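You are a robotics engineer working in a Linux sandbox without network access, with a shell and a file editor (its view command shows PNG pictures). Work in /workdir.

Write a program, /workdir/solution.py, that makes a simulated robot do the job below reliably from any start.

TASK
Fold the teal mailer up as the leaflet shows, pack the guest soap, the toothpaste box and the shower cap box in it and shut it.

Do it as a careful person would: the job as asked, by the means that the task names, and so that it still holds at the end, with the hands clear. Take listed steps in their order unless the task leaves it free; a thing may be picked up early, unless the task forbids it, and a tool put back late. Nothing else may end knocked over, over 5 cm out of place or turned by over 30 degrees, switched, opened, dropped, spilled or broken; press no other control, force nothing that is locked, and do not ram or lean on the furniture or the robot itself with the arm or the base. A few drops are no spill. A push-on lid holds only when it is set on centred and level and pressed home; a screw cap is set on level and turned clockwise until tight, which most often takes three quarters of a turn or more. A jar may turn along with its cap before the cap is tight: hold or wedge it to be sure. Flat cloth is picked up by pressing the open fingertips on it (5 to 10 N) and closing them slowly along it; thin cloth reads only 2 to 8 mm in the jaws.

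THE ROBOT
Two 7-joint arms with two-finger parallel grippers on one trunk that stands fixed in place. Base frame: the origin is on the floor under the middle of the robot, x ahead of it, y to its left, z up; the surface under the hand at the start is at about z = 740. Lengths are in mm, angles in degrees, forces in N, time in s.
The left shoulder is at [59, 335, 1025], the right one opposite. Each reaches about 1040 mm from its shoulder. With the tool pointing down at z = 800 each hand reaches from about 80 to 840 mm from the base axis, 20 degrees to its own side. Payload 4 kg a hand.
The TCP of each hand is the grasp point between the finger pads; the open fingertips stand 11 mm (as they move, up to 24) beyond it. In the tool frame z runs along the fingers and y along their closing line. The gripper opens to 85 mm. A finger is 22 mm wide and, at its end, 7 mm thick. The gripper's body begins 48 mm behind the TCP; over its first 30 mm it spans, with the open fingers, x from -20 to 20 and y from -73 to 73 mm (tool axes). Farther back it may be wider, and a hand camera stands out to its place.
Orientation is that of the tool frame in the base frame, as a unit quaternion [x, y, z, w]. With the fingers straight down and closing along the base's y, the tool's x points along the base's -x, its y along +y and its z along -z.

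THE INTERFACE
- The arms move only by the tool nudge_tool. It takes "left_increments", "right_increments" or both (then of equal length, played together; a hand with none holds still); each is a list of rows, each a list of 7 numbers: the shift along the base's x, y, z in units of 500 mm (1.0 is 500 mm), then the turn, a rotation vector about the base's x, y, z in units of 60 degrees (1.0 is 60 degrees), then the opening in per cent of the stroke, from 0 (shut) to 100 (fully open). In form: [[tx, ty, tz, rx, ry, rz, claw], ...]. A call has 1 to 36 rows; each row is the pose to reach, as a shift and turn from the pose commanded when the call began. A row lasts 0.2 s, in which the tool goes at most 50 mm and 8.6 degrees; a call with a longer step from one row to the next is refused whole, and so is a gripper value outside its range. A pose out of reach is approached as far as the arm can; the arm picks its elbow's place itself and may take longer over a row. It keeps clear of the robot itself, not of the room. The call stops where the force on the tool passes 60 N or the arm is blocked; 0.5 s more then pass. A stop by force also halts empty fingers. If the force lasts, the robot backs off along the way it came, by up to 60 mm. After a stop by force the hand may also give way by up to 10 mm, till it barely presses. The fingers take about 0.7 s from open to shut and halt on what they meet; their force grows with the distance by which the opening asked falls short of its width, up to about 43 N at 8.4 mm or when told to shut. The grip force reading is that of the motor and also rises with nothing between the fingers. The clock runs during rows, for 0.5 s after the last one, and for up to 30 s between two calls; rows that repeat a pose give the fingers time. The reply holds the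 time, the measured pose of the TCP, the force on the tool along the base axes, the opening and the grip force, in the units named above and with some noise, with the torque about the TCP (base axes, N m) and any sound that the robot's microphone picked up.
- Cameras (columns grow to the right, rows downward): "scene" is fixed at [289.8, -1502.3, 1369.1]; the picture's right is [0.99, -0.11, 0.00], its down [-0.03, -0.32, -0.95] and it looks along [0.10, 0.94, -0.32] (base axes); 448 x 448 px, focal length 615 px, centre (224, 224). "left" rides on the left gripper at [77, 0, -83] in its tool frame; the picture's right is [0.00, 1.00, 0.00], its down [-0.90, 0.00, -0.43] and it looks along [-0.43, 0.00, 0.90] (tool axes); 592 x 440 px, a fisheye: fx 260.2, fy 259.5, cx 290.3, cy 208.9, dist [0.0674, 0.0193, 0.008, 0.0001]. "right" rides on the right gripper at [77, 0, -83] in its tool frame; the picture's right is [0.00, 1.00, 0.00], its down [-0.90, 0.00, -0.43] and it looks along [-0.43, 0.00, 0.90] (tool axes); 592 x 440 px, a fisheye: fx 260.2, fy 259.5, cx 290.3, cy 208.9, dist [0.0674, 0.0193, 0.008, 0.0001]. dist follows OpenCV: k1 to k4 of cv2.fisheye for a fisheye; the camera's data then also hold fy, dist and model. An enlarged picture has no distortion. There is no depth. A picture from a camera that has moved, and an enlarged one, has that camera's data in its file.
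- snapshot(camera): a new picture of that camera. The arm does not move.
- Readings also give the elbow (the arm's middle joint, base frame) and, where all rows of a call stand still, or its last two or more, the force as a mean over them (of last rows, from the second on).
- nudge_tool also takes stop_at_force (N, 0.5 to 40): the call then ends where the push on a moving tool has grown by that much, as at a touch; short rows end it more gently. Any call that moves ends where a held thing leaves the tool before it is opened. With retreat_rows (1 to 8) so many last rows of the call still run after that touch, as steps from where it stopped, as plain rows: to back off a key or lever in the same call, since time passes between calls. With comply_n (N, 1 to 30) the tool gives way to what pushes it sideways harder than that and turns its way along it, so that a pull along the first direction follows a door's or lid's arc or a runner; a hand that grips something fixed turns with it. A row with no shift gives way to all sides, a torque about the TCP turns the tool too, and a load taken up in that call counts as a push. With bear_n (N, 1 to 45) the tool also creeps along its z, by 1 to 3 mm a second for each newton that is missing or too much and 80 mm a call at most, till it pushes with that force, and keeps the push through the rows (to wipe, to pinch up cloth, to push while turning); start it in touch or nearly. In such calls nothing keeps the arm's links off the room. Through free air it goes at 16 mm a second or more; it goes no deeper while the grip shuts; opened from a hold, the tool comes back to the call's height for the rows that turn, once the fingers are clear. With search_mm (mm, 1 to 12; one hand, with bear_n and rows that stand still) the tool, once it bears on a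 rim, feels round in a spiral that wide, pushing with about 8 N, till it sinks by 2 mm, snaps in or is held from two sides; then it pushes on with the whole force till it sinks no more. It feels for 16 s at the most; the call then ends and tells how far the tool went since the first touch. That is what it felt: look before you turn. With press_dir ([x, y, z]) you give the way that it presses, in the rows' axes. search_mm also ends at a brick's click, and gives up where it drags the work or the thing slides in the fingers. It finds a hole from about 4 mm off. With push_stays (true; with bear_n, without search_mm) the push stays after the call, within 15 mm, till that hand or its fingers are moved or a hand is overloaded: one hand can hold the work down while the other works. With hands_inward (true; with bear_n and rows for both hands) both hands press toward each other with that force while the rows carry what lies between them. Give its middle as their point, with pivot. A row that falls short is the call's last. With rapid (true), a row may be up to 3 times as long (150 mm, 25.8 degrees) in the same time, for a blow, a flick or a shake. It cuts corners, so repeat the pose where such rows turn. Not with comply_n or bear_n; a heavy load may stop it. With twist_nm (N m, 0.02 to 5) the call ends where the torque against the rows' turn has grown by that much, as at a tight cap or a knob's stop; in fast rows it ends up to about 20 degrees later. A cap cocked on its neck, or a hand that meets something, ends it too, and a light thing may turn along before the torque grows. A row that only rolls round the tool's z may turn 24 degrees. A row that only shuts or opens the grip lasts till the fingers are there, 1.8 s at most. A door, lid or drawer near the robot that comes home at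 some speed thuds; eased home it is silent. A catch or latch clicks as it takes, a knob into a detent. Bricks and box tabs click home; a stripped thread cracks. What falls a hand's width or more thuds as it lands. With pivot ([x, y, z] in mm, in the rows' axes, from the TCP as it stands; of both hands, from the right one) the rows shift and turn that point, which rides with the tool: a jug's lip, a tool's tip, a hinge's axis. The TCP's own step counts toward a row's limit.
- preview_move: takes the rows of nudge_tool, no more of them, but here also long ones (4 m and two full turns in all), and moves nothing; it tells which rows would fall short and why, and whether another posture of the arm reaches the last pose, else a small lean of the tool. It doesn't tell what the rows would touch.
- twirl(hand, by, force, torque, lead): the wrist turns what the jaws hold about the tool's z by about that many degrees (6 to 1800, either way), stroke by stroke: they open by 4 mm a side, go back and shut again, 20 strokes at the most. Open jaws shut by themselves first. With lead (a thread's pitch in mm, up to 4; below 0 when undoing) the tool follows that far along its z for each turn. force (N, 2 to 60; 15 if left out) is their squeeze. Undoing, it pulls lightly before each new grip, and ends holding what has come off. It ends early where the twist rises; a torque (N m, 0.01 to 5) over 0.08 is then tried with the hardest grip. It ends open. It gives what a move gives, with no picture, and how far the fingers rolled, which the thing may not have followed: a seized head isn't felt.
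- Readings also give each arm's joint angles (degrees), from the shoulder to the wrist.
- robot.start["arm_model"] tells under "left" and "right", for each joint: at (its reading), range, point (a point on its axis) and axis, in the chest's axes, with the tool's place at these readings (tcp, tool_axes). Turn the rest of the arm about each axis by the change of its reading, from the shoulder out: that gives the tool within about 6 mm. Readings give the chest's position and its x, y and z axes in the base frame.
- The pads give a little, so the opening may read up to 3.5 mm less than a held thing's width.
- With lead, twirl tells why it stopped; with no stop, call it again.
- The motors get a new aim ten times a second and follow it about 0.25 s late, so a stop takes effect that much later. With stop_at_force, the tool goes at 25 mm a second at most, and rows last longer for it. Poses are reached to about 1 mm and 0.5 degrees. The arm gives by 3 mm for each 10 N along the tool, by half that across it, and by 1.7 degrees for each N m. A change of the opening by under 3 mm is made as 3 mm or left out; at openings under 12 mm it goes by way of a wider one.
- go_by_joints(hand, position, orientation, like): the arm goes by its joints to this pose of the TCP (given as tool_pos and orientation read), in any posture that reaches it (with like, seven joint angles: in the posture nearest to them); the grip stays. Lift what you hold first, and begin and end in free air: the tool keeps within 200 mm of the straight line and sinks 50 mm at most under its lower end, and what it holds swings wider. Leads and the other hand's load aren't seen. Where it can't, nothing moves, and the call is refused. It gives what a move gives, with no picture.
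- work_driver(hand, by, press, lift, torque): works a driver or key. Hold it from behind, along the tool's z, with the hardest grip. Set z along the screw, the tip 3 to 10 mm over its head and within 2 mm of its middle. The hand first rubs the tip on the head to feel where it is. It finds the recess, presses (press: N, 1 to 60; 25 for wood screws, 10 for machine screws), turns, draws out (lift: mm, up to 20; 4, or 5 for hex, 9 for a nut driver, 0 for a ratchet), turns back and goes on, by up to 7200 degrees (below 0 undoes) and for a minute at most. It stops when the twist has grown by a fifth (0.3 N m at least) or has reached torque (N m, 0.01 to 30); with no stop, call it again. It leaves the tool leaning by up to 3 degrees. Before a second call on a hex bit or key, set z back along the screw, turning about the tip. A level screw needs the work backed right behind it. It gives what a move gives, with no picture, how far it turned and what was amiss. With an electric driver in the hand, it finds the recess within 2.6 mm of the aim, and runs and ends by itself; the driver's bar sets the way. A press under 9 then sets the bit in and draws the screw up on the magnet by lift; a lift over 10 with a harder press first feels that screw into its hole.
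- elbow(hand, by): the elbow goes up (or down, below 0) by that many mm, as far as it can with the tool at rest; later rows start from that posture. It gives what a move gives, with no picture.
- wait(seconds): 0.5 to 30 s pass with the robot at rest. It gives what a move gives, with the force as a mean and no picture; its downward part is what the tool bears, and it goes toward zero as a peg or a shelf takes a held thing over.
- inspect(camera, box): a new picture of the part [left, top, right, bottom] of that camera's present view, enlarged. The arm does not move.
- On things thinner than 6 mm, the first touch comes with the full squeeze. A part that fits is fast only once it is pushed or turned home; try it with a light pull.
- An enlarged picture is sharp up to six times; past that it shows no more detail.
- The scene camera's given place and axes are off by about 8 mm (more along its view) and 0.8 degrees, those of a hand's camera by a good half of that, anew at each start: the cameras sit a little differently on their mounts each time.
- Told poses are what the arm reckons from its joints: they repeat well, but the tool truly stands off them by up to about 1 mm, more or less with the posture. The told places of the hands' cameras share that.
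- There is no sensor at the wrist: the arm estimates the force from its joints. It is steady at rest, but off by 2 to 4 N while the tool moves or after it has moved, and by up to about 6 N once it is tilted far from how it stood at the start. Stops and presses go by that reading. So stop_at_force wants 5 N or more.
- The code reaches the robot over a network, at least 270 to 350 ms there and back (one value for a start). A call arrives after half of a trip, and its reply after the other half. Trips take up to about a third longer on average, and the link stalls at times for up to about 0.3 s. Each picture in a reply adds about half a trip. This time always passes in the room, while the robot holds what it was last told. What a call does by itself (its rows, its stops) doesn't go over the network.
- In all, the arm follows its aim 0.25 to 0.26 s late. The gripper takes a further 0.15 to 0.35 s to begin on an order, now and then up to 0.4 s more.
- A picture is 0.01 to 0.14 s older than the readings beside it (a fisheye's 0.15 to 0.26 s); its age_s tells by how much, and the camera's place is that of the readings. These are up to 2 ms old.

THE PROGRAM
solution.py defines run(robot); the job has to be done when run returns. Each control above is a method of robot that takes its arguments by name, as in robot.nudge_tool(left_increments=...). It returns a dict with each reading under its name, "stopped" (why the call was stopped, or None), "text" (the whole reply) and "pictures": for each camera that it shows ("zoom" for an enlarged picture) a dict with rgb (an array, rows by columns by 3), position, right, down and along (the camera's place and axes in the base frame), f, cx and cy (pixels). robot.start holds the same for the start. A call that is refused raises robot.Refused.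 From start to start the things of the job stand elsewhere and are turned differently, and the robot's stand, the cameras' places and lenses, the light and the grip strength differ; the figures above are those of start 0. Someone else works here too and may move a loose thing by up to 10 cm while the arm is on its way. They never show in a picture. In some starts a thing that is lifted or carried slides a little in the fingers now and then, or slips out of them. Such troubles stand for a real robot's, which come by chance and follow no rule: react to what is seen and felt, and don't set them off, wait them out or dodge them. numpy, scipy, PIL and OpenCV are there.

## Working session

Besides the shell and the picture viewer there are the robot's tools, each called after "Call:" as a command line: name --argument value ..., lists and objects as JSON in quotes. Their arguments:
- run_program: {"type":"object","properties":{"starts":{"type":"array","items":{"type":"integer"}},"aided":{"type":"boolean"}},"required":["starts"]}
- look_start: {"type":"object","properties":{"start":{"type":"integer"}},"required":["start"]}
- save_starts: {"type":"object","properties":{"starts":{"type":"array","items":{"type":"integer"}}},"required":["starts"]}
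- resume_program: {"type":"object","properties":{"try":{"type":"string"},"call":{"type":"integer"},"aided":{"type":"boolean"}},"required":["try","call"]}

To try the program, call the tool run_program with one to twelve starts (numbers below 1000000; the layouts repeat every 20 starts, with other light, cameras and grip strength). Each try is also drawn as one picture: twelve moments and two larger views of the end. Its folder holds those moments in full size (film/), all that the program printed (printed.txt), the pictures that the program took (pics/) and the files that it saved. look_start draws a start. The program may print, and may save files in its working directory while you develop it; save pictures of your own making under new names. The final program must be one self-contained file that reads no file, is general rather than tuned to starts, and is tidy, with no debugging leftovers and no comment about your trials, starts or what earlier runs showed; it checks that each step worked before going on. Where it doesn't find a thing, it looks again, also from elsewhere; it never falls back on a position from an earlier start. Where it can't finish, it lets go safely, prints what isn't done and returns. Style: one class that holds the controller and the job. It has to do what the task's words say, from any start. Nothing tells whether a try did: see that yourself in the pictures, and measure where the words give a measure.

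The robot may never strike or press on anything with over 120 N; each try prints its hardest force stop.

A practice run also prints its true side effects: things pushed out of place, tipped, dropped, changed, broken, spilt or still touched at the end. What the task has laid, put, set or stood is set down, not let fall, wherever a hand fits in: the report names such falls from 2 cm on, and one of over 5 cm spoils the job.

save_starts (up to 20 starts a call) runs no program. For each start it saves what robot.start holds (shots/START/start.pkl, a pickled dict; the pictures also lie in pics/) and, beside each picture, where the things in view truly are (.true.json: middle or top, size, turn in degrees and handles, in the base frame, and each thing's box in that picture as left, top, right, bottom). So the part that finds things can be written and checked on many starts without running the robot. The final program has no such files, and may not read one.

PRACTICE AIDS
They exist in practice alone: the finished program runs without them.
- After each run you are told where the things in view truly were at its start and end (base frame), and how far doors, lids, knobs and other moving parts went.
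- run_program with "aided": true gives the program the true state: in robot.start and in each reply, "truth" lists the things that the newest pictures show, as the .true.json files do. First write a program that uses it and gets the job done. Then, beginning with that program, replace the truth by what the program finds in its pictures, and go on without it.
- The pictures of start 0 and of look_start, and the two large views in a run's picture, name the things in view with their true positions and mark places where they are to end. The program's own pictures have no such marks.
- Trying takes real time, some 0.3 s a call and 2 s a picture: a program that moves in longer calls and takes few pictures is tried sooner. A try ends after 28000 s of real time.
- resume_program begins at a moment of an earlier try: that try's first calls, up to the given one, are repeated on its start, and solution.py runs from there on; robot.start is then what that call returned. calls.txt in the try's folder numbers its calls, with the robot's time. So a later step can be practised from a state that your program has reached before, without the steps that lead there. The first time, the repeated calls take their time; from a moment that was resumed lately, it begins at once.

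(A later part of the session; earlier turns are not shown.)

View /workdir/runs/041_start7/film.png

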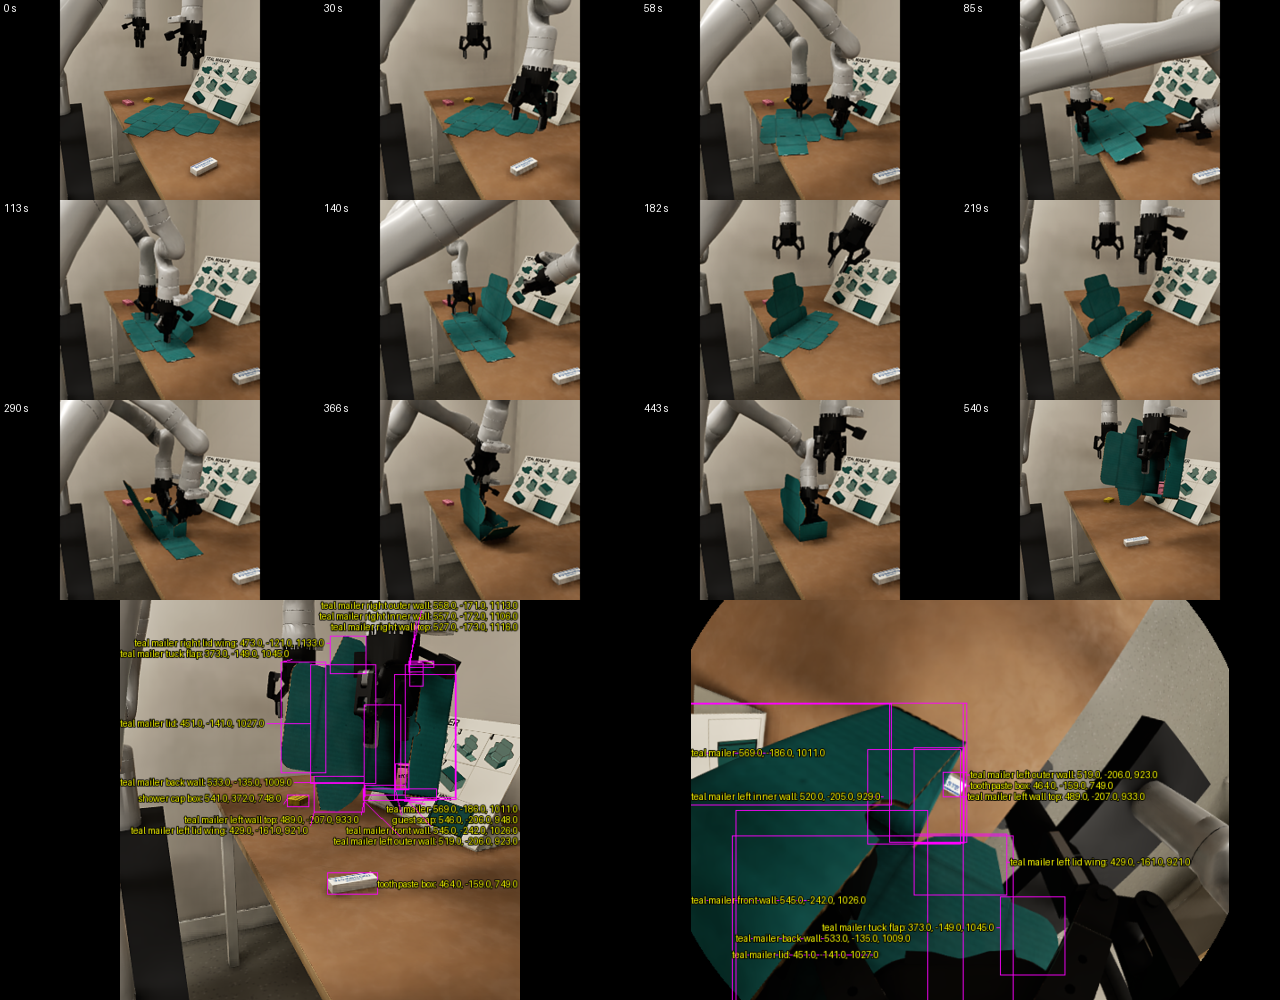

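```bash
cd /workdir && cat src/a_head.py src/b_motion.py
```

```text
"""Fold the teal mailer, pack the soap, the toothpaste and the shower cap in it and shut it.

Work axes: u to the robot's right, v ahead, z up from the table; mm and degrees.
Mailer axes: the origin is the middle of its base, v points to the lid.
A hand's pose is [u, v, z, heading, lean_u, lean_v, gap]: the point between its fingertips, its
turn about the fingers (0: camera toward +v), the lean of its wrist and its opening.
In mailer axes each hand counts u toward its own side, so that one stroke serves both hands.
"""
import re
from itertools import product

import cv2
import numpy as np
from scipy.ndimage import map_coordinates
from scipy.optimize import least_squares
from scipy.spatial.transform import Rotation

RIGHT, LEFT = 1, -1
HANDS = {RIGHT: 'right', LEFT: 'left'}
TO_BASE = np.array([[0., 1, 0], [-1, 0, 0], [0, 0, 1]])
TABLE = np.array([0., 0, 740])
SHOULDER = np.array([335., 59, 285])
UPPER_ARM, REACH = 420, 730
HALF_CARD = 1.4
FLOOR = 2 * HALF_CARD
FRONT, BACK, INNER, OUTER = (0, -1, 0), (0, 1, 0), (-1, 0, 0), (1, 0, 0)
SOAP, CAP, PASTE = 'guest soap', 'shower cap box', 'toothpaste box'
SIZES = {SOAP: (68, 44, 18), CAP: (56, 42, 17), PASTE: (88, 26, 18)}
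SLOTS = {SOAP: (-48, 20), PASTE: (57, -20), CAP: (9, 0)}  # u in the mailer, tilt as it goes in
GRIPS = {'front': ((55, -54.5, 36), -90, (15, 0)), 'flap': ((50, 54.5, 203), -90, (25, -5)),
         'side': ((95, -10, 44), 180, (0, -10)), 'corner': ((95, -30, 44), 180, (0, -25)),
         'lid': ((68, 54.5, 131), -90, (58, 0))}  # point, heading, lean
CELL = 4
GRID = np.dstack(np.meshgrid(np.arange(-700., 700, CELL), np.arange(0., 1000, CELL)))


def vec(*values):
    return np.array(values, float)


def wrap(angle):
    return (angle + 180) % 360 - 180


def turn(*vector):
    return cv2.Rodrigues(np.radians(vec(*vector)))[0]


def placed(place, points):
    """Points of a thing that lies at place = (u, v, turn), in work axes."""
    points = np.array(points, float)
    points[..., :2] = points[..., :2] @ turn(0, 0, place[2])[:2, :2].T + place[:2]
    return points


def tool_axes(heading, lean_u, lean_v):
    return turn(-lean_v, lean_u, 0) @ turn(0, 0, heading + 90) @ np.diag([1., -1, -1])


def tip_length(gap):
    """How far the fingertips stand beyond the TCP at this opening."""
    return np.sqrt(57.5 ** 2 - (gap / 2 - 5.7) ** 2) - 33


def disc(radius):
    return cv2.getStructuringElement(cv2.MORPH_ELLIPSE, (2 * int(radius) + 1,) * 2)


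def distance_to(mask):
    return cv2.distanceTransform(np.uint8(mask == 0), cv2.DIST_L2, cv2.DIST_MASK_PRECISE)


def cut_blank():
    """The mailer's panels: name -> (parent, point on its crease, points round its outline)."""
    def whole(half):
        return half + [(-u, v) for u, v in half[::-1]]

    def outline(corners):
        ends = zip(np.array(corners), np.roll(corners, -1, axis=0))
        return np.vstack([np.linspace([*a, 0], [*b, 0], int(np.hypot(*b - a) / 7) + 1, False)
                          for a, b in ends])

    ear = [(95, 57), (145, 57), (145, 99), (120, 113), (95, 115.5)]
    wing = [(87, 120.5), (100, 123), (112, 129), (125, 140), (135, 153), (142, 165), (142, 199),
            (87, 218.5)]
    panels = {
        'base': (None, (0, 0), whole([(98.3, -54.5), (98.3, 54.5)])),
        'front': ('base', (0, -54.5), whole([(95, -54.5), (95, -117)])),
        'back': ('base', (0, 54.5), whole([(95, 54.5), (95, 117.6)])),
        'lid': ('back', (0, 117.6), whole([(87, 117.6), (87, 223.4)])),
        'flap': ('lid', (0, 223.4), whole([(83, 223.4), (83, 261), (77, 277), (61, 283)]))}
    for side in (1, -1):
        for name, parent, crease, corners in [
                ('front_ear', 'front', 95, [(u, -v) for u, v in ear]),
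                ('back_ear', 'back', 95, ear),
                ('wing', 'lid', 87, wing),
                ('outer', 'base', 98.3, [(98.3, -56), (161.3, -56), (161.3, 56), (98.3, 56)]),
                ('top', ('outer', side), 161.3, [(161.3, -53), (168, -53), (168, 53), (161.3, 53)]),
                ('inner', ('top', side), 168, [(168, -52), (229.5, -49), (229.5, 49), (168, 52)])]:
            panels[name, side] = parent, (side * crease, 0), [(side * u, v) for u, v in corners]
    return {name: (parent, vec(*crease, 0), outline(corners))
            for name, (parent, crease, corners) in panels.items()}


PANELS = cut_blank()


def panel_frames(fold):
    """Each panel's turn and shift in mailer axes, given the angles of the creases."""
    frames = {'base': (np.eye(3), vec(0, 0, HALF_CARD))}
    for name, (parent, crease, _) in PANELS.items():
        if parent:
            bend = turn(*np.sign([crease[1], -crease[0], 0]) * fold.get(name, 0))
            axes, shift = frames[parent]
            frames[name] = axes @ bend, shift + axes @ (crease - bend @ crease)
    return frames


def on_panel(fold, name, *point):
    """Where a point of the flat blank gets to; its z counts toward the inner face."""
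    axes, shift = panel_frames(fold)[name]
    return axes @ point + shift


class MailerJob:
    """Controller, sight and the steps of the job. A move or look that fails raises RuntimeError."""

    def __init__(self, robot):
        self.robot = robot
        self.reading = robot.start
        self.sent = {hand: self.measured(hand, hand * self.reading[name + '_joint angles'][6])
                     for hand, name in HANDS.items()}
        self.aim = dict(self.sent)
        self.rows = []
        self.clicks = 0
        self.holds = {}
        self.mounts = {hand: np.zeros(6) for hand in HANDS}
        self.views = []
        self.place = vec(0, 0, 0)
        self.fold = dict.fromkeys(PANELS, 0.)
        self.items = {}
        self.middle = 0
        self.edge = self.far = self.free = None

    # ---------------------------------------------------------------- moving

    def measured(self, hand, near_heading, gap=None):
        name = HANDS[hand]
        axes = TO_BASE.T @ Rotation.from_quat(self.reading[name + '_orientation']).as_matrix()
        gap = min(85, self.reading[name + '_width']) if gap is None else gap
        up = -axes[:, 2]
        lean = up[:2] / (np.hypot(*up[:2]) + 1e-9) * np.degrees(np.arccos(min(1, up[2])))
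        camera = turn(-lean[1], lean[0], 0).T @ axes[:, 0]
        heading = near_heading + wrap(np.degrees(np.arctan2(-camera[0], camera[1])) - near_heading)
        tcp = TO_BASE.T @ (self.reading[name + '_tool_pos'] - TABLE)
        return np.r_[tcp + tip_length(gap) * axes[:, 2], heading, lean, gap]

    @staticmethod
    def change(start, end):
        """The shift of the TCP and the rotation vector from one pose to another."""
        a, b = tool_axes(*start[3:6]), tool_axes(*end[3:6])
        shift = end[:3] - tip_length(end[6]) * b[:, 2] - start[:3] + tip_length(start[6]) * a[:, 2]
        return shift, Rotation.from_matrix(b @ a.T).as_rotvec(degrees=True)

    @staticmethod
    def arm(hand, pose):
        """The way from the shoulder to the wrist."""
        return pose[:3] - 325 * tool_axes(*pose[3:6])[:, 2] - SHOULDER * [hand, 1, 1]

    def ease(self, hand, pose):
        """How far a nearly upright pose lies inside the arm's reach and the wrist's range."""
        arm = self.arm(hand, pose)
        reach, bearing = np.linalg.norm(arm), np.degrees(np.arctan2(-hand * arm[0], arm[1]))
        return min(reach - 265, REACH - reach - 8, 150 - abs(hand * pose[3] - bearing))

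    def above(self, hand, pose, z):
        """A pose raised to a height, and shifted if the arm would be stretched out or turn over there."""
        pose = np.r_[pose[:2], max(pose[2], z), pose[3:]]
        arm = self.arm(hand, pose)
        least, most = np.sqrt(np.maximum(0, [355 ** 2 - (UPPER_ARM - arm[2]) ** 2, REACH ** 2 - arm[2] ** 2]))
        pose[:2] += arm[:2] * (np.clip(np.hypot(*arm[:2]), least, most) / np.hypot(*arm[:2]) - 1)
        return pose

    def side(self, hand):
        """The side of the mailer that lies toward this hand."""
        return hand if abs(wrap(self.place[2])) < 90 else -hand

    def pose(self, hand, at=None, heading=None, lean=None, gap=None, z=None, by=0, pad=None):
        """A pose given in mailer axes, in work axes; what is left out stays as it is.

        With pad, the tip of the finger on that side goes to the point, not the middle of the two.
        """
        mirror = vec(self.side(hand), 1, 1)
        axes = turn(0, 0, self.place[2]) * mirror
        pose = self.aim[hand].copy()
        if at is not None:
            pose[:3] = placed(self.place, mirror * at)
        if heading is not None:
            pose[3] = wrap(mirror[0] * heading + self.place[2] - 15 * hand) + 15 * hand
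        if lean is not None:
            pose[4:6] = axes[:2, :2] @ lean
        if gap is not None:
            pose[6] = gap
        if z is not None:
            pose[2] = z
        if pad is not None:
            closing = tool_axes(*pose[3:6])[:, 1]
            pose[:3] -= np.sign(closing @ axes @ pad) * closing * pose[6] / 2
        pose[:3] += axes @ (by * np.ones(3))
        return pose

    def to(self, hand, *args, speed=200, **kwargs):
        self.glide({hand: self.pose(hand, *args, **kwargs)}, speed)

    def glide(self, goals, speed=200):
        """Queue the rows that take one hand or both straight to poses in work axes."""
        count = 1
        for hand, goal in goals.items():
            way = goal - self.aim[hand]
            lean = np.hypot(*way[4:6])
            count = max(count, np.linalg.norm(way[:3]) / (.2 * speed), abs(way[3]) / 18)
            if lean > .01 or np.linalg.norm(way[:3]) > .01 or abs(way[6]) > .01:
                count = max(count, np.hypot(abs(way[3]) + lean / 2, lean) / 8)
        count = int(np.ceil(count))
        start, self.aim = self.aim, {**self.aim, **goals}
        self.rows += [{hand: start[hand] + (self.aim[hand] - start[hand]) * (k + 1) / count
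                       for hand in HANDS} for k in range(count)]

    def dwell(self, seconds):
        self.rows += [self.aim] * round(seconds / .2)

    def grip(self, hand, gap):
        """Queue a change of the opening with the arm at rest."""
        pose = self.aim[hand].copy()
        pose[:3] += (tip_length(gap) - tip_length(pose[6])) * tool_axes(*pose[3:6])[:, 2]
        pose[6] = gap
        self.glide({hand: pose})
        self.dwell(.6)

    def increments(self, hand):
        rows = []
        for row in self.rows[:36]:
            shift, twist = self.change(self.sent[hand], row[hand])
            if np.linalg.norm(twist) > 120:
                break
            opening = np.clip(row[hand][6] / .85, 0, 100)
            rows.append(np.r_[TO_BASE @ shift / 500, TO_BASE @ twist / 60, opening].tolist())
        return rows

    def send(self, touch=None):
        """Play the queued rows; with touch, only until the push has grown by that force.

        Card that springs off a finger also stops a call. The remaining rows then follow.
        """
        stops, options = 0, {'stop_at_force': touch} if touch else {}
        while self.rows:
            hands = [hand for hand in HANDS
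                     if any(abs(row[hand] - self.sent[hand]).max() > 1e-6 for row in self.rows[:36])]
            if not hands:
                self.reading = self.robot.wait(seconds=max(.5, .2 * len(self.rows[:36])))
                self.rows = self.rows[36:]
                continue
            moves = {HANDS[hand] + '_increments': self.increments(hand) for hand in hands}
            count = min(map(len, moves.values()))
            rows, self.rows, goal, self.aim = self.rows, [], self.aim, self.sent
            self.reading = self.robot.nudge_tool(
                **{name: move[:count] for name, move in moves.items()}, **options)
            text, why = self.reading['text'], self.reading['stopped']
            self.clicks += text.count('click')
            if not why and 'out of reach' not in text:
                self.sent, self.rows, self.aim = rows[count - 1], rows[count:], goal
                continue
            number = re.search(r'row (\d+)', why or text)
            last = min(int(number[1]), count) - 1 if number else count - 1
            self.aim = self.sent = {**rows[last], **{
                hand: self.measured(hand, rows[last][hand][3], rows[last][hand][6]) for hand in hands}}
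            stops += 1
            slipped = 'left the tool' in (why or '')
            if why and touch and not slipped:
                return
            carrying = any(self.holds.get(hand) in SIZES for hand in hands)
            if stops > 5 or (why and (carrying or not slipped)):
                raise RuntimeError(why or 'a pose is out of reach')
            rest = rows[last if why else last + 1:]
            if rest:
                self.glide(rest[0], 100)
                self.rows, self.aim = self.rows + rest[1:], goal

    def come_down(self, hand, pose, speed=200, over=300):
        """Queue the way to a pose from above it."""
        height = min(over, self.aim[hand][2])
        for z in sorted({height, min(height, pose[2] + 50)}, reverse=True):
            self.glide({hand: self.above(hand, pose, z)})
        self.glide({hand: pose}, speed)

    def withdraw(self, hands, heading=-60):
        """Raise hands to their own sides, from where their cameras see the mailer."""
        goals = {hand: vec(self.middle + 200 * hand, np.clip(self.place[1], 400, 560), 270,
                           heading * hand, 0, 0, 85) for hand in hands}
        if any(abs(goals[hand] - self.aim[hand]).max() > 20 for hand in hands):
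            self.glide({hand: self.above(hand, self.aim[hand], 250) for hand in hands}, 240)
            self.glide(goals)

    def untwist(self, hand):
        """Bring a withdrawn arm that has turned over at its shoulder or wrist back to its usual posture."""
        joints, name = self.felt(hand, 'joint angles'), HANDS[hand]
        if min(joints[1], joints[5]) < 0:
            pose = self.measured(hand, self.aim[hand][3], self.aim[hand][6])
            self.reading = self.robot.go_by_joints(
                hand=name, position=list(self.reading[name + '_tool_pos']),
                orientation=list(self.reading[name + '_orientation']), like=[10, 25, -30, 85, 10, 75, -80])
            self.aim = self.sent = {**self.sent, hand: pose}

    def felt(self, hand, what):
        self.send()
        return self.reading[f'{HANDS[hand]}_{what}']
```

```bash
cd /workdir && cat src/c_sight.py
```

```text
    # ---------------------------------------------------------------- seeing

    @staticmethod
    def sort_colours(hand, picture):
        """A hand camera's picture as masks of table, card and items, with the camera's data."""
        rgb = cv2.GaussianBlur(np.float32(picture['rgb']), (0, 0), .7)
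        red, green, blue = np.log(rgb + 12).transpose(2, 0, 1)
        a, b = red - green, green - blue
        teal = (a < -.25) & (b - a > .27) & (b > -.2)
        wood = (a > .15) & (b > .2) & (abs(a - b) < .3) & (rgb[..., 0] > 60)
        if wood.sum() < 2000:
            raise RuntimeError('the table is not in view')
        a, b, light = (layer - np.median(layer[wood]) for layer in (a, b, green))
        table = (a > -.2) & (a + b > -.33) & (abs(a - b) < .22) & (light > -1.3)
        colours = {SOAP: (a - b > .28) & (a > -.15), CAP: (b - a > .45) & (b > .25),
                   PASTE: (a + b < -.38) & (abs(a - b) < .25) & (light > -1.15) & ~teal}
        votes = {'mailer': np.float32(teal) - table}
        known = np.float32(table | teal | colours[SOAP] | colours[CAP])
        for name, mask in colours.items():
            mask = cv2.morphologyEx(np.uint8(mask), cv2.MORPH_CLOSE, disc(2))
            votes[name] = np.where(cv2.morphologyEx(mask, cv2.MORPH_OPEN, disc(1)), 1, -known)
        depth = np.where(teal, .5 - distance_to(~teal), distance_to(teal) - .5)
        return {'hand': hand, 'lens': picture, 'table': table, 'votes': votes,
                'outside': cv2.GaussianBlur(depth, (0, 0), .8), 'to_table': distance_to(table),
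                'origin': TO_BASE.T @ (picture['position'] - TABLE),
                'axes': TO_BASE.T @ np.transpose([picture[k] for k in ('right', 'down', 'along')])}

    def view(self, hand):
        self.send()
        name = HANDS[hand]
        return self.sort_colours(hand, self.robot.snapshot(camera=name)['pictures'][name])

    def project(self, view, points):
        mount, lens = self.mounts[view['hand']], view['lens']
        rays = ((points - view['origin']) @ view['axes'] - mount[:3]) @ turn(*mount[3:])
        off = np.hypot(rays[..., :1], rays[..., 1:2]) + 1e-9
        angle = np.minimum(np.arctan2(off, rays[..., 2:]), 1.5)
        bent = angle * np.polyval([*lens['dist'][::-1], 1], angle ** 2)
        return rays[..., :2] / off * bent * [lens['f'], lens['fy']] + [lens['cx'], lens['cy']]

    def from_above(self, view, layer, z=0):
        """A layer of a view, laid on the grid of the table."""
        pixels = self.project(view, np.dstack([GRID, np.full(GRID.shape[:2], z)]))
        return cv2.remap(np.float32(layer), np.float32(pixels), None, cv2.INTER_LINEAR)

    @staticmethod
    def paint(shape, polygons):
        mask = np.zeros(shape[:2], np.uint8)
        for polygon in polygons:
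            cv2.fillPoly(mask, [np.int32(np.round(polygon * 16))], 1, shift=4)
        return mask

    def footprint(self, faces):
        return self.paint(GRID.shape, [(face[:, :2] - GRID[0, 0]) / CELL for face in faces])

    def silhouette(self, view, faces):
        pixels = self.project(view, np.vstack(faces))
        ends = np.cumsum([len(face) for face in faces])[:-1]
        return self.paint(view['table'].shape, np.split(pixels, ends))

    def agreement(self, views, name, faces):
        """The pixels of a thing's colour that these faces cover, less those that show no such thing."""
        masks = [self.silhouette(view, faces) for view in views]
        return sum(cv2.mean(view['votes'][name], mask)[0] * cv2.countNonZero(mask)
                   for view, mask in zip(views, masks))

    @staticmethod
    def climb(score, values, steps, halvings):
        best = score(values)
        for level in range(halvings + 1):
            for _ in range(12):
                before = best
                for step in np.vstack([np.diag(steps), -np.diag(steps)]) / 2 ** level:
                    trial = score(values + step)
                    if trial > best:
                        values, best = values + step, trial
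                if best == before:
                    break
        return values, best

    @staticmethod
    def mailer_faces(place, fold):
        spin = turn(0, 0, place[2])
        return [PANELS[name][2] @ (spin @ axes).T + spin @ shift + [place[0], place[1], 0]
                for name, (axes, shift) in panel_frames(fold).items()]

    def rim(self, view, gate):
        """The outline points that this view shows against the table, and their offset to the seen face."""
        faces = self.mailer_faces(self.place, self.fold)
        normals = np.vstack([np.tile(turn(0, 0, self.place[2]) @ axes[:, 2], (len(face), 1))
                             for face, (axes, _) in zip(faces, panel_frames(self.fold).values())])
        points = np.vstack(faces)
        offsets = HALF_CARD * normals * np.sign(((view['origin'] - points) * normals).sum(1))[:, None]
        body = cv2.morphologyEx(self.silhouette(view, faces), cv2.MORPH_CLOSE, disc(3))
        pixels = self.project(view, points).T[::-1]
        inner = map_coordinates(cv2.erode(body, disc(2)), pixels, order=0, cval=1)
        outside = map_coordinates(view['outside'], pixels, order=1, cval=99)
        to_table = map_coordinates(view['to_table'], pixels, order=1, cval=99)
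        chosen = (inner == 0) & (abs(outside) < gate) & (to_table < 4 + np.maximum(0, -outside))
        return chosen, offsets[chosen]

    def refine(self, views, creases=(), calibrate=False):
        """Fit the mailer's outline: its place, these creases and, at will, the cameras' mounts."""
        def errors(values):
            self.place = values[1:4].copy()
            self.fold.update(zip(creases, values[4:]))
            if calibrate:
                self.mounts = dict(zip(HANDS, values[-12:].reshape(2, 6).copy()))
            points = np.vstack(self.mailer_faces(self.place, self.fold))
            off = np.concatenate([
                map_coordinates(view['outside'], self.project(view, points[chosen] + offsets).T[::-1],
                                order=1, mode='nearest', output=float)
                for view, (chosen, offsets) in zip(views, rims)]) - values[0]
            return np.r_[off / (1 + (off / gate * 3) ** 2) ** .25, (values - prior) / spread]

        prior = np.r_[0, self.place, [self.fold[name] for name in creases], [0] * 12 * calibrate]
        spread = np.r_[.3, 10, 10, 5, [10] * len(creases), [4, 4, 4, .5, .5, .5] * 2 * calibrate]
        values = prior
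        for gate in (16, 8, 4, 2.5) if calibrate else (6, 3):
            rims = [self.rim(view, gate) for view in views]
            values = least_squares(errors, values, x_scale=spread, max_nfev=12).x
            errors(values)
        return sum(chosen.sum() for chosen, _ in rims)

    def misfit(self, views):
        """The share of the mailer's silhouette by which it differs from what is seen."""
        wrong = area = 0
        for view in views:
            mask = self.silhouette(view, self.mailer_faces(self.place, self.fold))
            votes, away = view['votes']['mailer'], distance_to(mask)
            wrong += ((votes < 0) & (cv2.erode(mask, disc(3)) > 0)).sum()
            wrong += ((votes > 0) & (away > 3) & (away < 30)).sum()
            area += ((votes > 0) & (mask > 0)).sum()
        return wrong / max(area, 1) if area > 1500 else 1.

    def track(self, views, ranges):
        """Find the mailer near where it was, and the angle of each given crease within its range."""
        def score(values):
            faces = self.mailer_faces(values, {**self.fold, **dict(zip(ranges, values[3:]))})
            return self.agreement(views, 'mailer', faces) - abs(values - expected)[3:].sum()

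        values = expected = np.r_[self.place, [self.fold[name] for name in ranges]]
        for steps in ([16, 16, 6] + [0] * len(ranges), [4, 4, 2] + [6] * len(ranges)):
            for k, (low, high) in enumerate(ranges.values(), 3):
                values = max((np.r_[values[:k], angle, values[k + 1:]]
                              for angle in (values[k], *range(low, high + 1, 8))), key=score)
            values, _ = self.climb(score, values, steps, 2)
        self.place = values[:3]
        self.fold.update(zip(ranges, values[3:]))
        return self.refine(views, list(ranges)) > 25 and self.misfit(views) < .1

    def find_blank(self, views):
        """Search the whole table for the flat blank."""
        votes = np.clip(sum(self.from_above(view, view['votes']['mailer']) for view in views), -1, 1)
        half, best = 300 // CELL, []
        for angle in range(-180, 180, 4):
            faces = self.mailer_faces(vec(0, 0, angle), {})
            shape = self.paint((2 * half + 1,) * 2, [face[:, :2] / CELL + half for face in faces])
            match = cv2.matchTemplate(np.pad(votes, half), np.float32(shape), cv2.TM_CCORR)
            _, score, _, (column, row) = cv2.minMaxLoc(match)
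            best.append((score, *GRID[row, column], angle))
        self.place = vec(*max(best)[1:])

    @staticmethod
    def item_faces(place, size, floor=0):
        ring = vec((-1, -1), (1, -1), (1, 1), (-1, 1)) * size[:2] / 2
        low, high = (placed(place, np.c_[ring, [z] * 4]) for z in (floor, floor + size[2]))
        return [high] + [vec(low[k - 1], low[k], high[k], high[k - 1]) for k in range(4)]

    def fit_item(self, views, name, place, size, floor):
        """Fit an item near a guess: the score, how well its colour fills its top (up to 1), its place."""
        def score(at):
            faces = self.item_faces(at, size, floor)
            return self.agreement(views, name, faces) + self.agreement(views, name, faces[:1]) / 2

        place, best = self.climb(score, place, [4, 4, 6], 3)
        top = self.item_faces(place, size, floor)[:1]
        return best, max(cv2.mean(view['votes'][name], self.silhouette(view, top))[0] for view in views), place

    def find_item(self, views, name, floor=0):
        """An item's place and its size as it lies, or None if these views don't show it."""
        length, width, height = SIZES[name]
        votes = sum(self.from_above(view, view['votes'][name], floor + height) for view in views)
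        blobs = cv2.morphologyEx(np.uint8(votes > .3), cv2.MORPH_CLOSE, disc(1))
        count, labels, stats, _ = cv2.connectedComponentsWithStats(cv2.morphologyEx(blobs, cv2.MORPH_OPEN, disc(1)))
        shaded = cv2.dilate(self.footprint(self.mailer_faces(self.place, {})[:1]), disc(5))
        found, best = None, .4
        for label in range(1, count):
            if not .3 < stats[label, cv2.CC_STAT_AREA] * CELL ** 2 / (length * width) < 2.8:
                continue
            blob = labels == label
            apart = (votes < .1 * shaded)[abs(distance_to(blob) - 5) < 2.5].mean()
            middle, sides, angle = cv2.minAreaRect(np.float32(GRID[blob]))
            on_table = self.free is None or distance_to(self.free)[blob].min() < 8
            if apart < .6 or not on_table or np.hypot(*np.abs(middle) - SHOULDER[:2]) > REACH + 30:
                continue
            guess, fits = vec(*middle, angle + 90 * (sides[0] < sides[1])), []
            for size, trust in (((length, width, height), 1), ((length, height, width), .92)):
                score, share, place = self.fit_item(views, name, guess, size, floor)
                fits.append((score * trust, share * apart, place, size))
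            _, share, place, size = max(fits, key=lambda fit: fit[0])
            if share > best:
                found, best = (place, size), share
        return found

    def slip(self, hand, size):
        """How far a held item has slid toward the camera, by where its bright top ends."""
        view, (u, v, z, heading) = self.view(hand), self.aim[hand][:4]
        top = np.meshgrid(np.arange(-20, 21) + size[0] / 2, np.linspace(-.4, .4, 15) * size[1], z + size[2] - 3)
        pixels = self.project(view, placed((u, v, heading + 90), np.dstack(top)))
        light = map_coordinates(np.float32(view['lens']['rgb'][..., 1]), pixels.T[::-1], order=1)
        light = np.percentile(light, 80, axis=1)
        return np.argmax(light[:-2] - light[2:]) - 19

    def map_table(self, views):
        """Find the table's near edge, its free top and how far the room behind the mailer goes."""
        table = np.uint8(sum(self.from_above(view, view['table']) > .5 for view in views) > 0)
        table = cv2.morphologyEx(table, cv2.MORPH_OPEN, disc(2))
        blank = cv2.dilate(self.footprint(self.mailer_faces(self.place, {})), disc(3))
        columns = np.nonzero((abs(GRID[0, :, 0]) < 430) & table.any(0))[0]
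        rows = table.argmax(0)[columns]
        bare = blank[:, columns].cumsum(0)[rows, range(len(rows))] == 0
        if bare.sum() < 30:
            raise RuntimeError("the table's edge is not in view")
        self.edge = np.median(GRID[rows[bare], 0, 1])
        things = [face for item in self.items.values() for face in self.item_faces(*item)]
        top = table | blank | cv2.dilate(self.footprint(things), disc(3))
        depth = GRID[..., 1] - self.edge
        self.free = (cv2.morphologyEx(top, cv2.MORPH_CLOSE, disc(6)) > 0) & (depth > 0)
        ends = GRID[self.free & (abs(depth - 150) < CELL)][:, 0]
        self.middle = float(np.clip(ends.min() + 480, 30, 80))
        behind = ~self.free & (depth > 200) & (abs(GRID[..., 0] - self.middle) < 320)
        self.far = GRID[behind][:, 1].min(initial=GRID[-1, 0, 1])

    def survey(self):
        """Look at the table from several sides, which also tells how the cameras sit on the hands."""
        views = []
        for spread in (0, 70):
            for u, v, z, heading in ((190, 420, 320, 170), (200, 520, 300, 80), (180, 590, 300, 0),
                                     (140, 480, 270, -70)):
                self.glide({hand: vec((u + spread) * hand, v, z, heading * hand, 0, 0, 85)
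                            for hand in HANDS})
                views += [self.view(hand) for hand in HANDS]
            self.views = views = views[-8:]
            self.find_blank(views)
            seen = self.refine(views, calibrate=True) > 300 and self.misfit(views) < .05
            found = {name: self.find_item(views, name) for name in SIZES}
            self.items.update({name: item for name, item in found.items() if item})
            if seen and len(self.items) == len(SIZES):
                self.map_table(views)
                return True
        return False

    def look(self, ranges=None, hands=HANDS):
        """Find the mailer again with the free hands' cameras, if need be from other sides."""
        hands = [hand for hand in hands if hand not in self.holds]
        place, fold, ranges, self.views = self.place, self.fold, ranges or {}, []
        for heading in (-60, 0, -120):
            self.withdraw(hands, heading)
            self.views += [self.view(hand) for hand in hands]
            self.fold = dict(fold)
            if heading == 0 and fold['back'] < 20:
                self.find_blank(self.views)
            elif heading != -60:
                ranges = {**{name: (0, 120) for name in PANELS if name != 'base'}, **ranges}
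            if self.track(self.views, ranges):
                return
            self.place, self.fold = place, fold
        raise RuntimeError('the mailer does not look as expected')
```

```bash
cd /workdir && sed -n 1,330p src/d_job.py
```

```text
    # ---------------------------------------------------------------- holding and shifting the mailer

    def press(self, hand, pose):
        """Hold a panel down with the fingertips; the pose's depth sets the force."""
        self.come_down(hand, np.r_[pose[:2], 12, pose[3:]])
        self.dwell(.2)
        self.glide({hand: pose}, 35)

    @staticmethod
    def backed(pose, distance):
        return np.r_[pose[:3] - distance * tool_axes(*pose[3:6])[:, 2], pose[3:]]

    def hold(self, hand, where):
        """Grip a wall of the mailer and free the other hand."""
        if self.holds.get(hand) == where:
            return
        self.let_go(*HANDS)
        self.withdraw(HANDS)
        pose = self.pose(hand, *GRIPS[where], 44)
        self.come_down(hand, self.backed(pose, 110), over=210)
        self.glide({hand: pose})
        self.pinch(hand, where)
        goal = vec(self.middle, np.clip(470, self.edge + 75, self.far - 150), 180)
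        if where == 'front' and not self.lies_at(goal, (12, 10, 4)):
            self.to(hand, by=(0, 0, 5))
            self.carry(hand, goal)
            self.to(hand, by=(0, 0, -5))
        self.look()

    def pinch(self, hand, where):
        self.holds[hand] = where
        self.grip(hand, 0)
        self.to(hand, by=(0, 0, -1.5))
        #> gripped
        if not 1.2 < self.felt(hand, 'width') < 16:
            raise RuntimeError(f"the grip on the mailer's {where} missed")

    def let_go(self, *hands):
        for hand in hands:
            if self.holds.pop(hand, None):
                self.grip(hand, self.aim[hand][6] + (8 if self.aim[hand][6] else 30))
                self.glide({hand: self.backed(self.aim[hand], 25)}, 65)
                self.glide({hand: self.backed(self.aim[hand], 80)})

    def way_to(self, goal):
        return np.r_[(goal - self.place)[:2], wrap(goal[2] - self.place[2])]

    def lies_at(self, goal, within):
        return (abs(self.way_to(goal)) < within).all()

    def route(self, goal):
        """Places by which the mailer gets to a goal, clear of the leaflet and of the robot."""
        way = self.way_to(goal)
        count = int(max(np.hypot(*way[:2]) / 9, abs(way[2]) / 3.5)) + 3
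        places = np.linspace(self.place, self.place + way, count)
        near = max(190, self.edge - 130)
        for place in places[1:-1]:
            _, v, z = np.vstack(self.mailer_faces(place, self.fold)).T
            place[1] += min(max(0, near - v[z < 20].min()), self.far - 20 - v.max())
        return places

    def carry(self, hand, goal):
        """Take the mailer to a goal with the hand that grips it."""
        start, pose = self.place, self.aim[hand]
        for self.place in self.route(goal):
            spin = self.place[2] - start[2]
            point = placed((*self.place[:2], spin), pose[:3] - (*start[:2], 0))
            self.glide({hand: np.r_[point, pose[3] + spin, placed((0, 0, spin), pose[4:6]), pose[6]]}, 80)

    def longest_stroke(self, places):
        """The poses in which both hands, pressing on the blank, take it farthest along these places."""
        tracks, strokes = {hand: [] for hand in HANDS}, []
        flat_rows = (-80, 0, 80, 175) if self.fold['back'] < 20 else (-80, 0)
        for hand, u, v in product(HANDS, (-115, -60, 0, 60, 115), flat_rows):
            poses = vec(*(np.r_[placed(place, (u, v, -5)), -60 * hand, 0, 0, 0] for place in places))
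            tracks[hand].append((poses, [min(self.ease(hand, pose), pose[1] - self.edge - 15) for pose in poses]))
        for (right, right_room), (left, left_room) in product(*tracks.values()):
            room = np.minimum.accumulate(np.min([right_room, left_room, right[:, 0] - left[:, 0] - 180], axis=0))
            count = (room > 0).sum()
            strokes.append((count, room[count - 1], right[:count], left[:count]))
        count, _, *poses = max(strokes, key=lambda stroke: stroke[:2])
        if count < 2:
            raise RuntimeError('the blank is out of reach')
        return [dict(zip(HANDS, pair)) for pair in zip(*poses)]

    def slide(self, goal, within):
        """Slide and turn the blank, stroke by stroke. Each aims past the goal, as the fingers flex and creep."""
        def lifted(poses, z):
            return {hand: self.above(hand, pose, z) for hand, pose in poses.items()}

        for _ in range(6):
            if self.lies_at(goal, within):
                return
            way = self.way_to(goal)
            places = self.route(goal + np.clip(way, (-3, -3, -1), (3, 3, 1)) + way / 8)
            stroke = self.longest_stroke(places)
            self.withdraw(HANDS)
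            for z in (250, 50, 12):
                self.glide(lifted(stroke[0], z))
            self.glide(stroke[0], 35)
            for poses in stroke:
                self.glide(poses, 55)
            self.dwell(.4)
            self.place = places[len(stroke) - 1]
            #> slid
            self.glide(lifted(stroke[-1], 15), 50)
            self.look(None if self.fold['back'] < 20 else {'back': (20, 100)})
        if not self.lies_at(goal, 1.6 * vec(*within)):
            raise RuntimeError('the blank does not slide into place')

    # ---------------------------------------------------------------- folding the tray

    def tipping_place(self):
        """Where the flat blank's front wall overhangs the table's edge."""
        return vec(self.middle, np.clip(self.far - 298, self.edge + 62, self.edge + 74), 0)

    def under_flap(self, angle, u=62):
        """The right hand's pose under the tuck flap, with the back wall at this angle."""
        lean = np.interp(angle, (70, 130), (55, 35)), np.interp(angle, (70, 130), (10, 25))
        at = on_panel({'back': angle}, 'flap', u, 254, -np.interp(angle, (0, 90, 130), (24, 8, 4)))
        return self.pose(RIGHT, at, 90, lean, 0)

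    def bend_back(self, start, peak, seconds):
        """Swing the lid up by its flap and let it spring back about half way."""
        for a, b, rest in (start, peak, seconds), (peak, peak / 2 - 15, 0):
            for angle in np.linspace(a, b, int(abs(b - a) / 9) + 2)[1:]:
                self.glide({RIGHT: self.under_flap(angle)})
            self.dwell(rest)
            #> swung
        self.glide({RIGHT: self.under_flap(angle, 130)})
        self.to(LEFT, z=15, speed=50)
        self.fold['back'] = peak / 2
        self.look({'back': (0, 110)})
        return self.fold['back']

    def lift_lid(self):
        """Tip the blank over the table's edge, get a finger under its flap and crease the back wall."""
        self.slide(self.tipping_place(), (15, 6, 4))
        self.come_down(RIGHT, self.under_flap(9.5, 112))
        self.press(LEFT, self.pose(LEFT, (0, -102, -4), 0, (0, 0), 85))
        #> seesaw
        self.glide({RIGHT: self.under_flap(9.5)}, 100)
        self.to(LEFT, z=6, speed=25)
        self.to(LEFT, z=25)
        self.press(LEFT, self.pose(LEFT, (0, -25, -8), -70, (0, 0), 48))
        return self.bend_back(9.5, 90, 2) > 28

    def raise_back(self):
        self.slide(vec(self.middle, max(430, self.edge + 72), 0), (35, 25, 12))
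        start = self.fold['back'] - 12
        self.press(LEFT, self.pose(LEFT, (190, 0, -8), -90, (15, 0), 70))
        self.come_down(RIGHT, self.under_flap(start, 112))
        self.glide({RIGHT: self.under_flap(start)}, 100)
        return self.bend_back(start, 146, 5) > 62

    def turn_blank(self):
        """Turn the blank by its flap, so that the right hand can get under the front wall."""
        def flap(angle):
            return on_panel({'back': angle}, 'flap', 0, 260, 0)

        goal = vec(self.middle, max(470, self.edge + 120), 130)
        self.come_down(LEFT, self.pose(LEFT, flap(self.fold['back']), 90, (0, 0), 70))
        self.pinch(LEFT, 'flap')
        self.to(LEFT, flap(85), speed=50)
        self.carry(LEFT, goal)
        #> turned
        for gap in (20, 40, 60):
            self.grip(LEFT, gap)
        self.let_go(LEFT)
        self.look({'back': (40, 100)})
        return self.lies_at(goal, (35, 30, 10))

    def raise_front(self):
        """Tip the blank by its lid, get a finger under the front wall and overbend that."""
        def hook(angle):
            at = on_panel({'front': angle}, 'front', 45, -np.interp(angle, (10, 50), (108, 102)),
                          -np.interp(angle, (48, 90, 146), (12, 8, 3)))
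            self.to(RIGHT, at, lean=(np.interp(angle, (20, 110), (5, 20)), -45))

        def on_flap(angle):
            return self.pose(LEFT, on_panel({'back': angle}, 'flap', 20, 250, 10), 180, (5, -10), 0)

        flat, back = self.fold['front'] < 35, self.fold['back']
        self.come_down(RIGHT, self.pose(RIGHT, (45, -145, 10), 0, (5, -45), 0))
        if flat:
            self.come_down(LEFT, on_flap(back + 15))
            for angle in (back, back - 10, 49):
                self.glide({LEFT: on_flap(angle)}, 100)
            #> tilt
        self.to(RIGHT, (45, -110, 10), speed=100)
        if flat:
            for angle in (back - 10, back, back + 16):
                self.glide({LEFT: on_flap(angle)}, 100)
            self.to(LEFT, (90, -10, 150), 180, (10, -10), 85)
        self.press(LEFT, self.pose(LEFT, (55, 15, -12), 180, (0, 0), 85))
        #> hold
        for angle in (*range(20, 141, 10), 148, 156):
            hook(angle)
        self.dwell(5)
        #> over
        for angle in range(140, 60, -10):
            hook(angle)
        self.glide({RIGHT: self.pose(RIGHT, (60, -110, 100)), LEFT: self.pose(LEFT, z=90)})
        self.fold.update(front=83, back=68)
        self.look({'front': (0, 110), 'back': (40, 100)})
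        return self.fold['front'] > 74

    def fold_ears(self, hand):
        """Sweep this side's two ears round until they lie nearly flat on their walls."""
        self.hold(-hand, 'front')
        back, front = ((name, self.side(hand)) for name in ('back_ear', 'front_ear'))
        if self.fold[back] < 70:
            slack = np.interp(self.fold['back'], (60, 90), (1.25, 0))
            self.come_down(hand, self.pose(hand, (190, 95, 22), 180, (48, 8), 0))
            for at, lean, more in [((133, 92, 22), (48, 8), 0), ((130, 74, 24), (48, 8), 0),
                                   ((131, 54, 27), (48, 0), 0), ((120, 34, 29), (45, -10), 2),
                                   ((102, 25, 31), (35, -16), 3), ((86, 24, 31), (22, -18), 5),
                                   ((73, 30, 30), (12, -18), 5), ((65, 40, 29), (5, -18), 6)]:
                self.to(hand, at, lean=lean, by=slack * vec(0, more, -3), speed=100)
            self.dwell(4)
            #> back ear
            self.to(hand, (80, 22, 32), speed=100)
            self.to(hand, (110, -3, 40), speed=100)
            self.to(hand, (130, -20, 90), lean=(5, 0))
        if self.fold[front] < 70:
            self.come_down(hand, self.pose(hand, (130, -85, 90), 180, (5, 0), 0))
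            for at in (127, -78), (131, -53), (127, -36), (114, -23), (95, -17), (78, -22), (68, -33):
                self.to(hand, (*at, 32), speed=100)
            self.dwell(4)
            #> front ear
            self.to(hand, (76, -21, 40), speed=100)
            self.to(hand, (85, -16, 90), speed=100)
            self.to(hand, (150, -30, 120))
        self.fold.update({back: 93, front: 93})
        self.look({back: (0, 110), front: (0, 110), 'back': (40, 100)})
        return min(self.fold[back], self.fold[front]) >= 70

    def raise_side(self, hand):
        """Lift the mailer, get a finger under this side's strip and crease its outer wall."""
        def shovel(angle, u=214):
            at = on_panel({('outer', 1): angle}, ('inner', 1), u, -25, -np.interp(angle, (0, 45), (8, 2)))
            self.to(hand, at, lean=(np.interp(angle, (15, 90), (52, 15)), 0), pad=OUTER)

        self.hold(-hand, 'front')
        wall = 'outer', self.side(hand)
        self.come_down(hand, self.pose(hand, (248, -25, 7), 180, (52, 0), 60, pad=OUTER, by=(25, 0, 0)))
        self.to(-hand, by=(0, 0, 28), speed=100)
        self.to(hand, (216, -25, 7), pad=OUTER, speed=100)
        #> under
        self.to(-hand, by=(0, 0, -28), speed=100)
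        for angle in range(10, 91, 10):
            shovel(angle)
        self.dwell(1)
        #> up
        for angle in range(80, 29, -10):
            shovel(angle)
        shovel(30, 270)
        self.fold[wall] = 41
        self.look({wall: (0, 90)})
        return self.fold[wall] > 30

    def hold_lid_upright(self, hand):
        """Push the leaning lid upright with one finger, then grip its flap."""
        def behind(angle, gap=50):
            at = on_panel({'back': angle}, 'flap', 50, 283, -HALF_CARD)
            return self.pose(hand, at, *GRIPS['flap'][1:], gap, by=(0, 0, -22), pad=BACK)

        self.hold(-hand, 'front')
        self.come_down(hand, behind(self.fold['back'] - 4))
        for angle in np.linspace(self.fold['back'], 90, 6):
            self.glide({hand: behind(angle)}, 100)
        self.glide({hand: behind(90, 12)}, 30)
        self.pinch(hand, 'flap')
        self.let_go(-hand)
        self.fold['back'] = 89
        self.look()

    def roll_side(self, hand):
        """Push this side's strip upright and curl its inner wall over the ears."""
        def under(angle, u=212, z=0):
            return on_panel({('outer', 1): angle}, ('inner', 1), u, 0, z)

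        start = min(self.fold['outer', self.side(hand)] - 13, 35)
        if self.fold['top', self.side(hand)] > 20:
            self.come_down(hand, self.pose(hand, (175, 0, 22), 180, (40, -10), 85, pad=OUTER))
            for u, z in (140, 22), (120, 32), (101, 36):
                self.to(hand, (u, 0, z), pad=OUTER, speed=60)
        else:
            self.come_down(hand, self.pose(hand, under(start, 255), 180, (45, -10), 0))
            self.to(hand, under(start))
            for angle, lean in (45, 40), (60, 37), (75, 33):
                self.to(hand, under(angle, z=-10), lean=(lean, -10))
            for u, z, lean, gap in (110, 114, 30, 10), (92, 114, 28, 56), (77, 110, 28, 56), (57, 93, 25, 56):
                self.to(hand, (u, 0, z), lean=(lean, -10), gap=gap, pad=INNER, speed=60)
        self.to(hand, (51, 0, 69), lean=(25, -10), gap=56, pad=INNER, speed=60)
        for z, lean, gap in (38, 12, 48), (32, 4, 36), (17, -3, 32):
            self.to(hand, (101, 0, z), lean=(lean, -10), gap=gap, pad=OUTER, speed=40)
            self.dwell(.4)
        #> rolled

    def squeeze_side(self, hand):
        """Pinch the double wall flat. Rocking the hand lifts the inner wall's tabs over the floor."""
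        for rock in (4, 8, 12):
            self.to(hand, (102, 0, 17), lean=(-rock, -10), gap=23, pad=OUTER, speed=25)
            self.dwell(.6)
            self.to(hand, (94.5, 0, 18), lean=(rock / 2, -10), gap=0, speed=5)
            self.dwell(.8)
            #> pinched
            flat = self.felt(hand, 'width') < 13
            if flat:
                break
        self.to(hand, (104, 0, 18), lean=(0, -10), gap=22 if flat else 40, pad=OUTER, speed=15)
        self.dwell(.6)
        self.to(hand, z=85)
        return flat

    def press_top(self, hand):
        self.come_down(hand, self.pose(hand, (95, -10, 85), 180, (0, -10), 0))
        self.dwell(.6)
        self.to(hand, z=72)
        self.to(hand, z=51, speed=20)
        self.dwell(.6)
        #> pressed
        self.to(hand, z=85)

    def lock_side(self, hand):
        """Roll this side's inner wall in and press it down until its two tabs click."""
        side = self.side(hand)
        second = self.fold['inner', -side] > 70
        if second:
```

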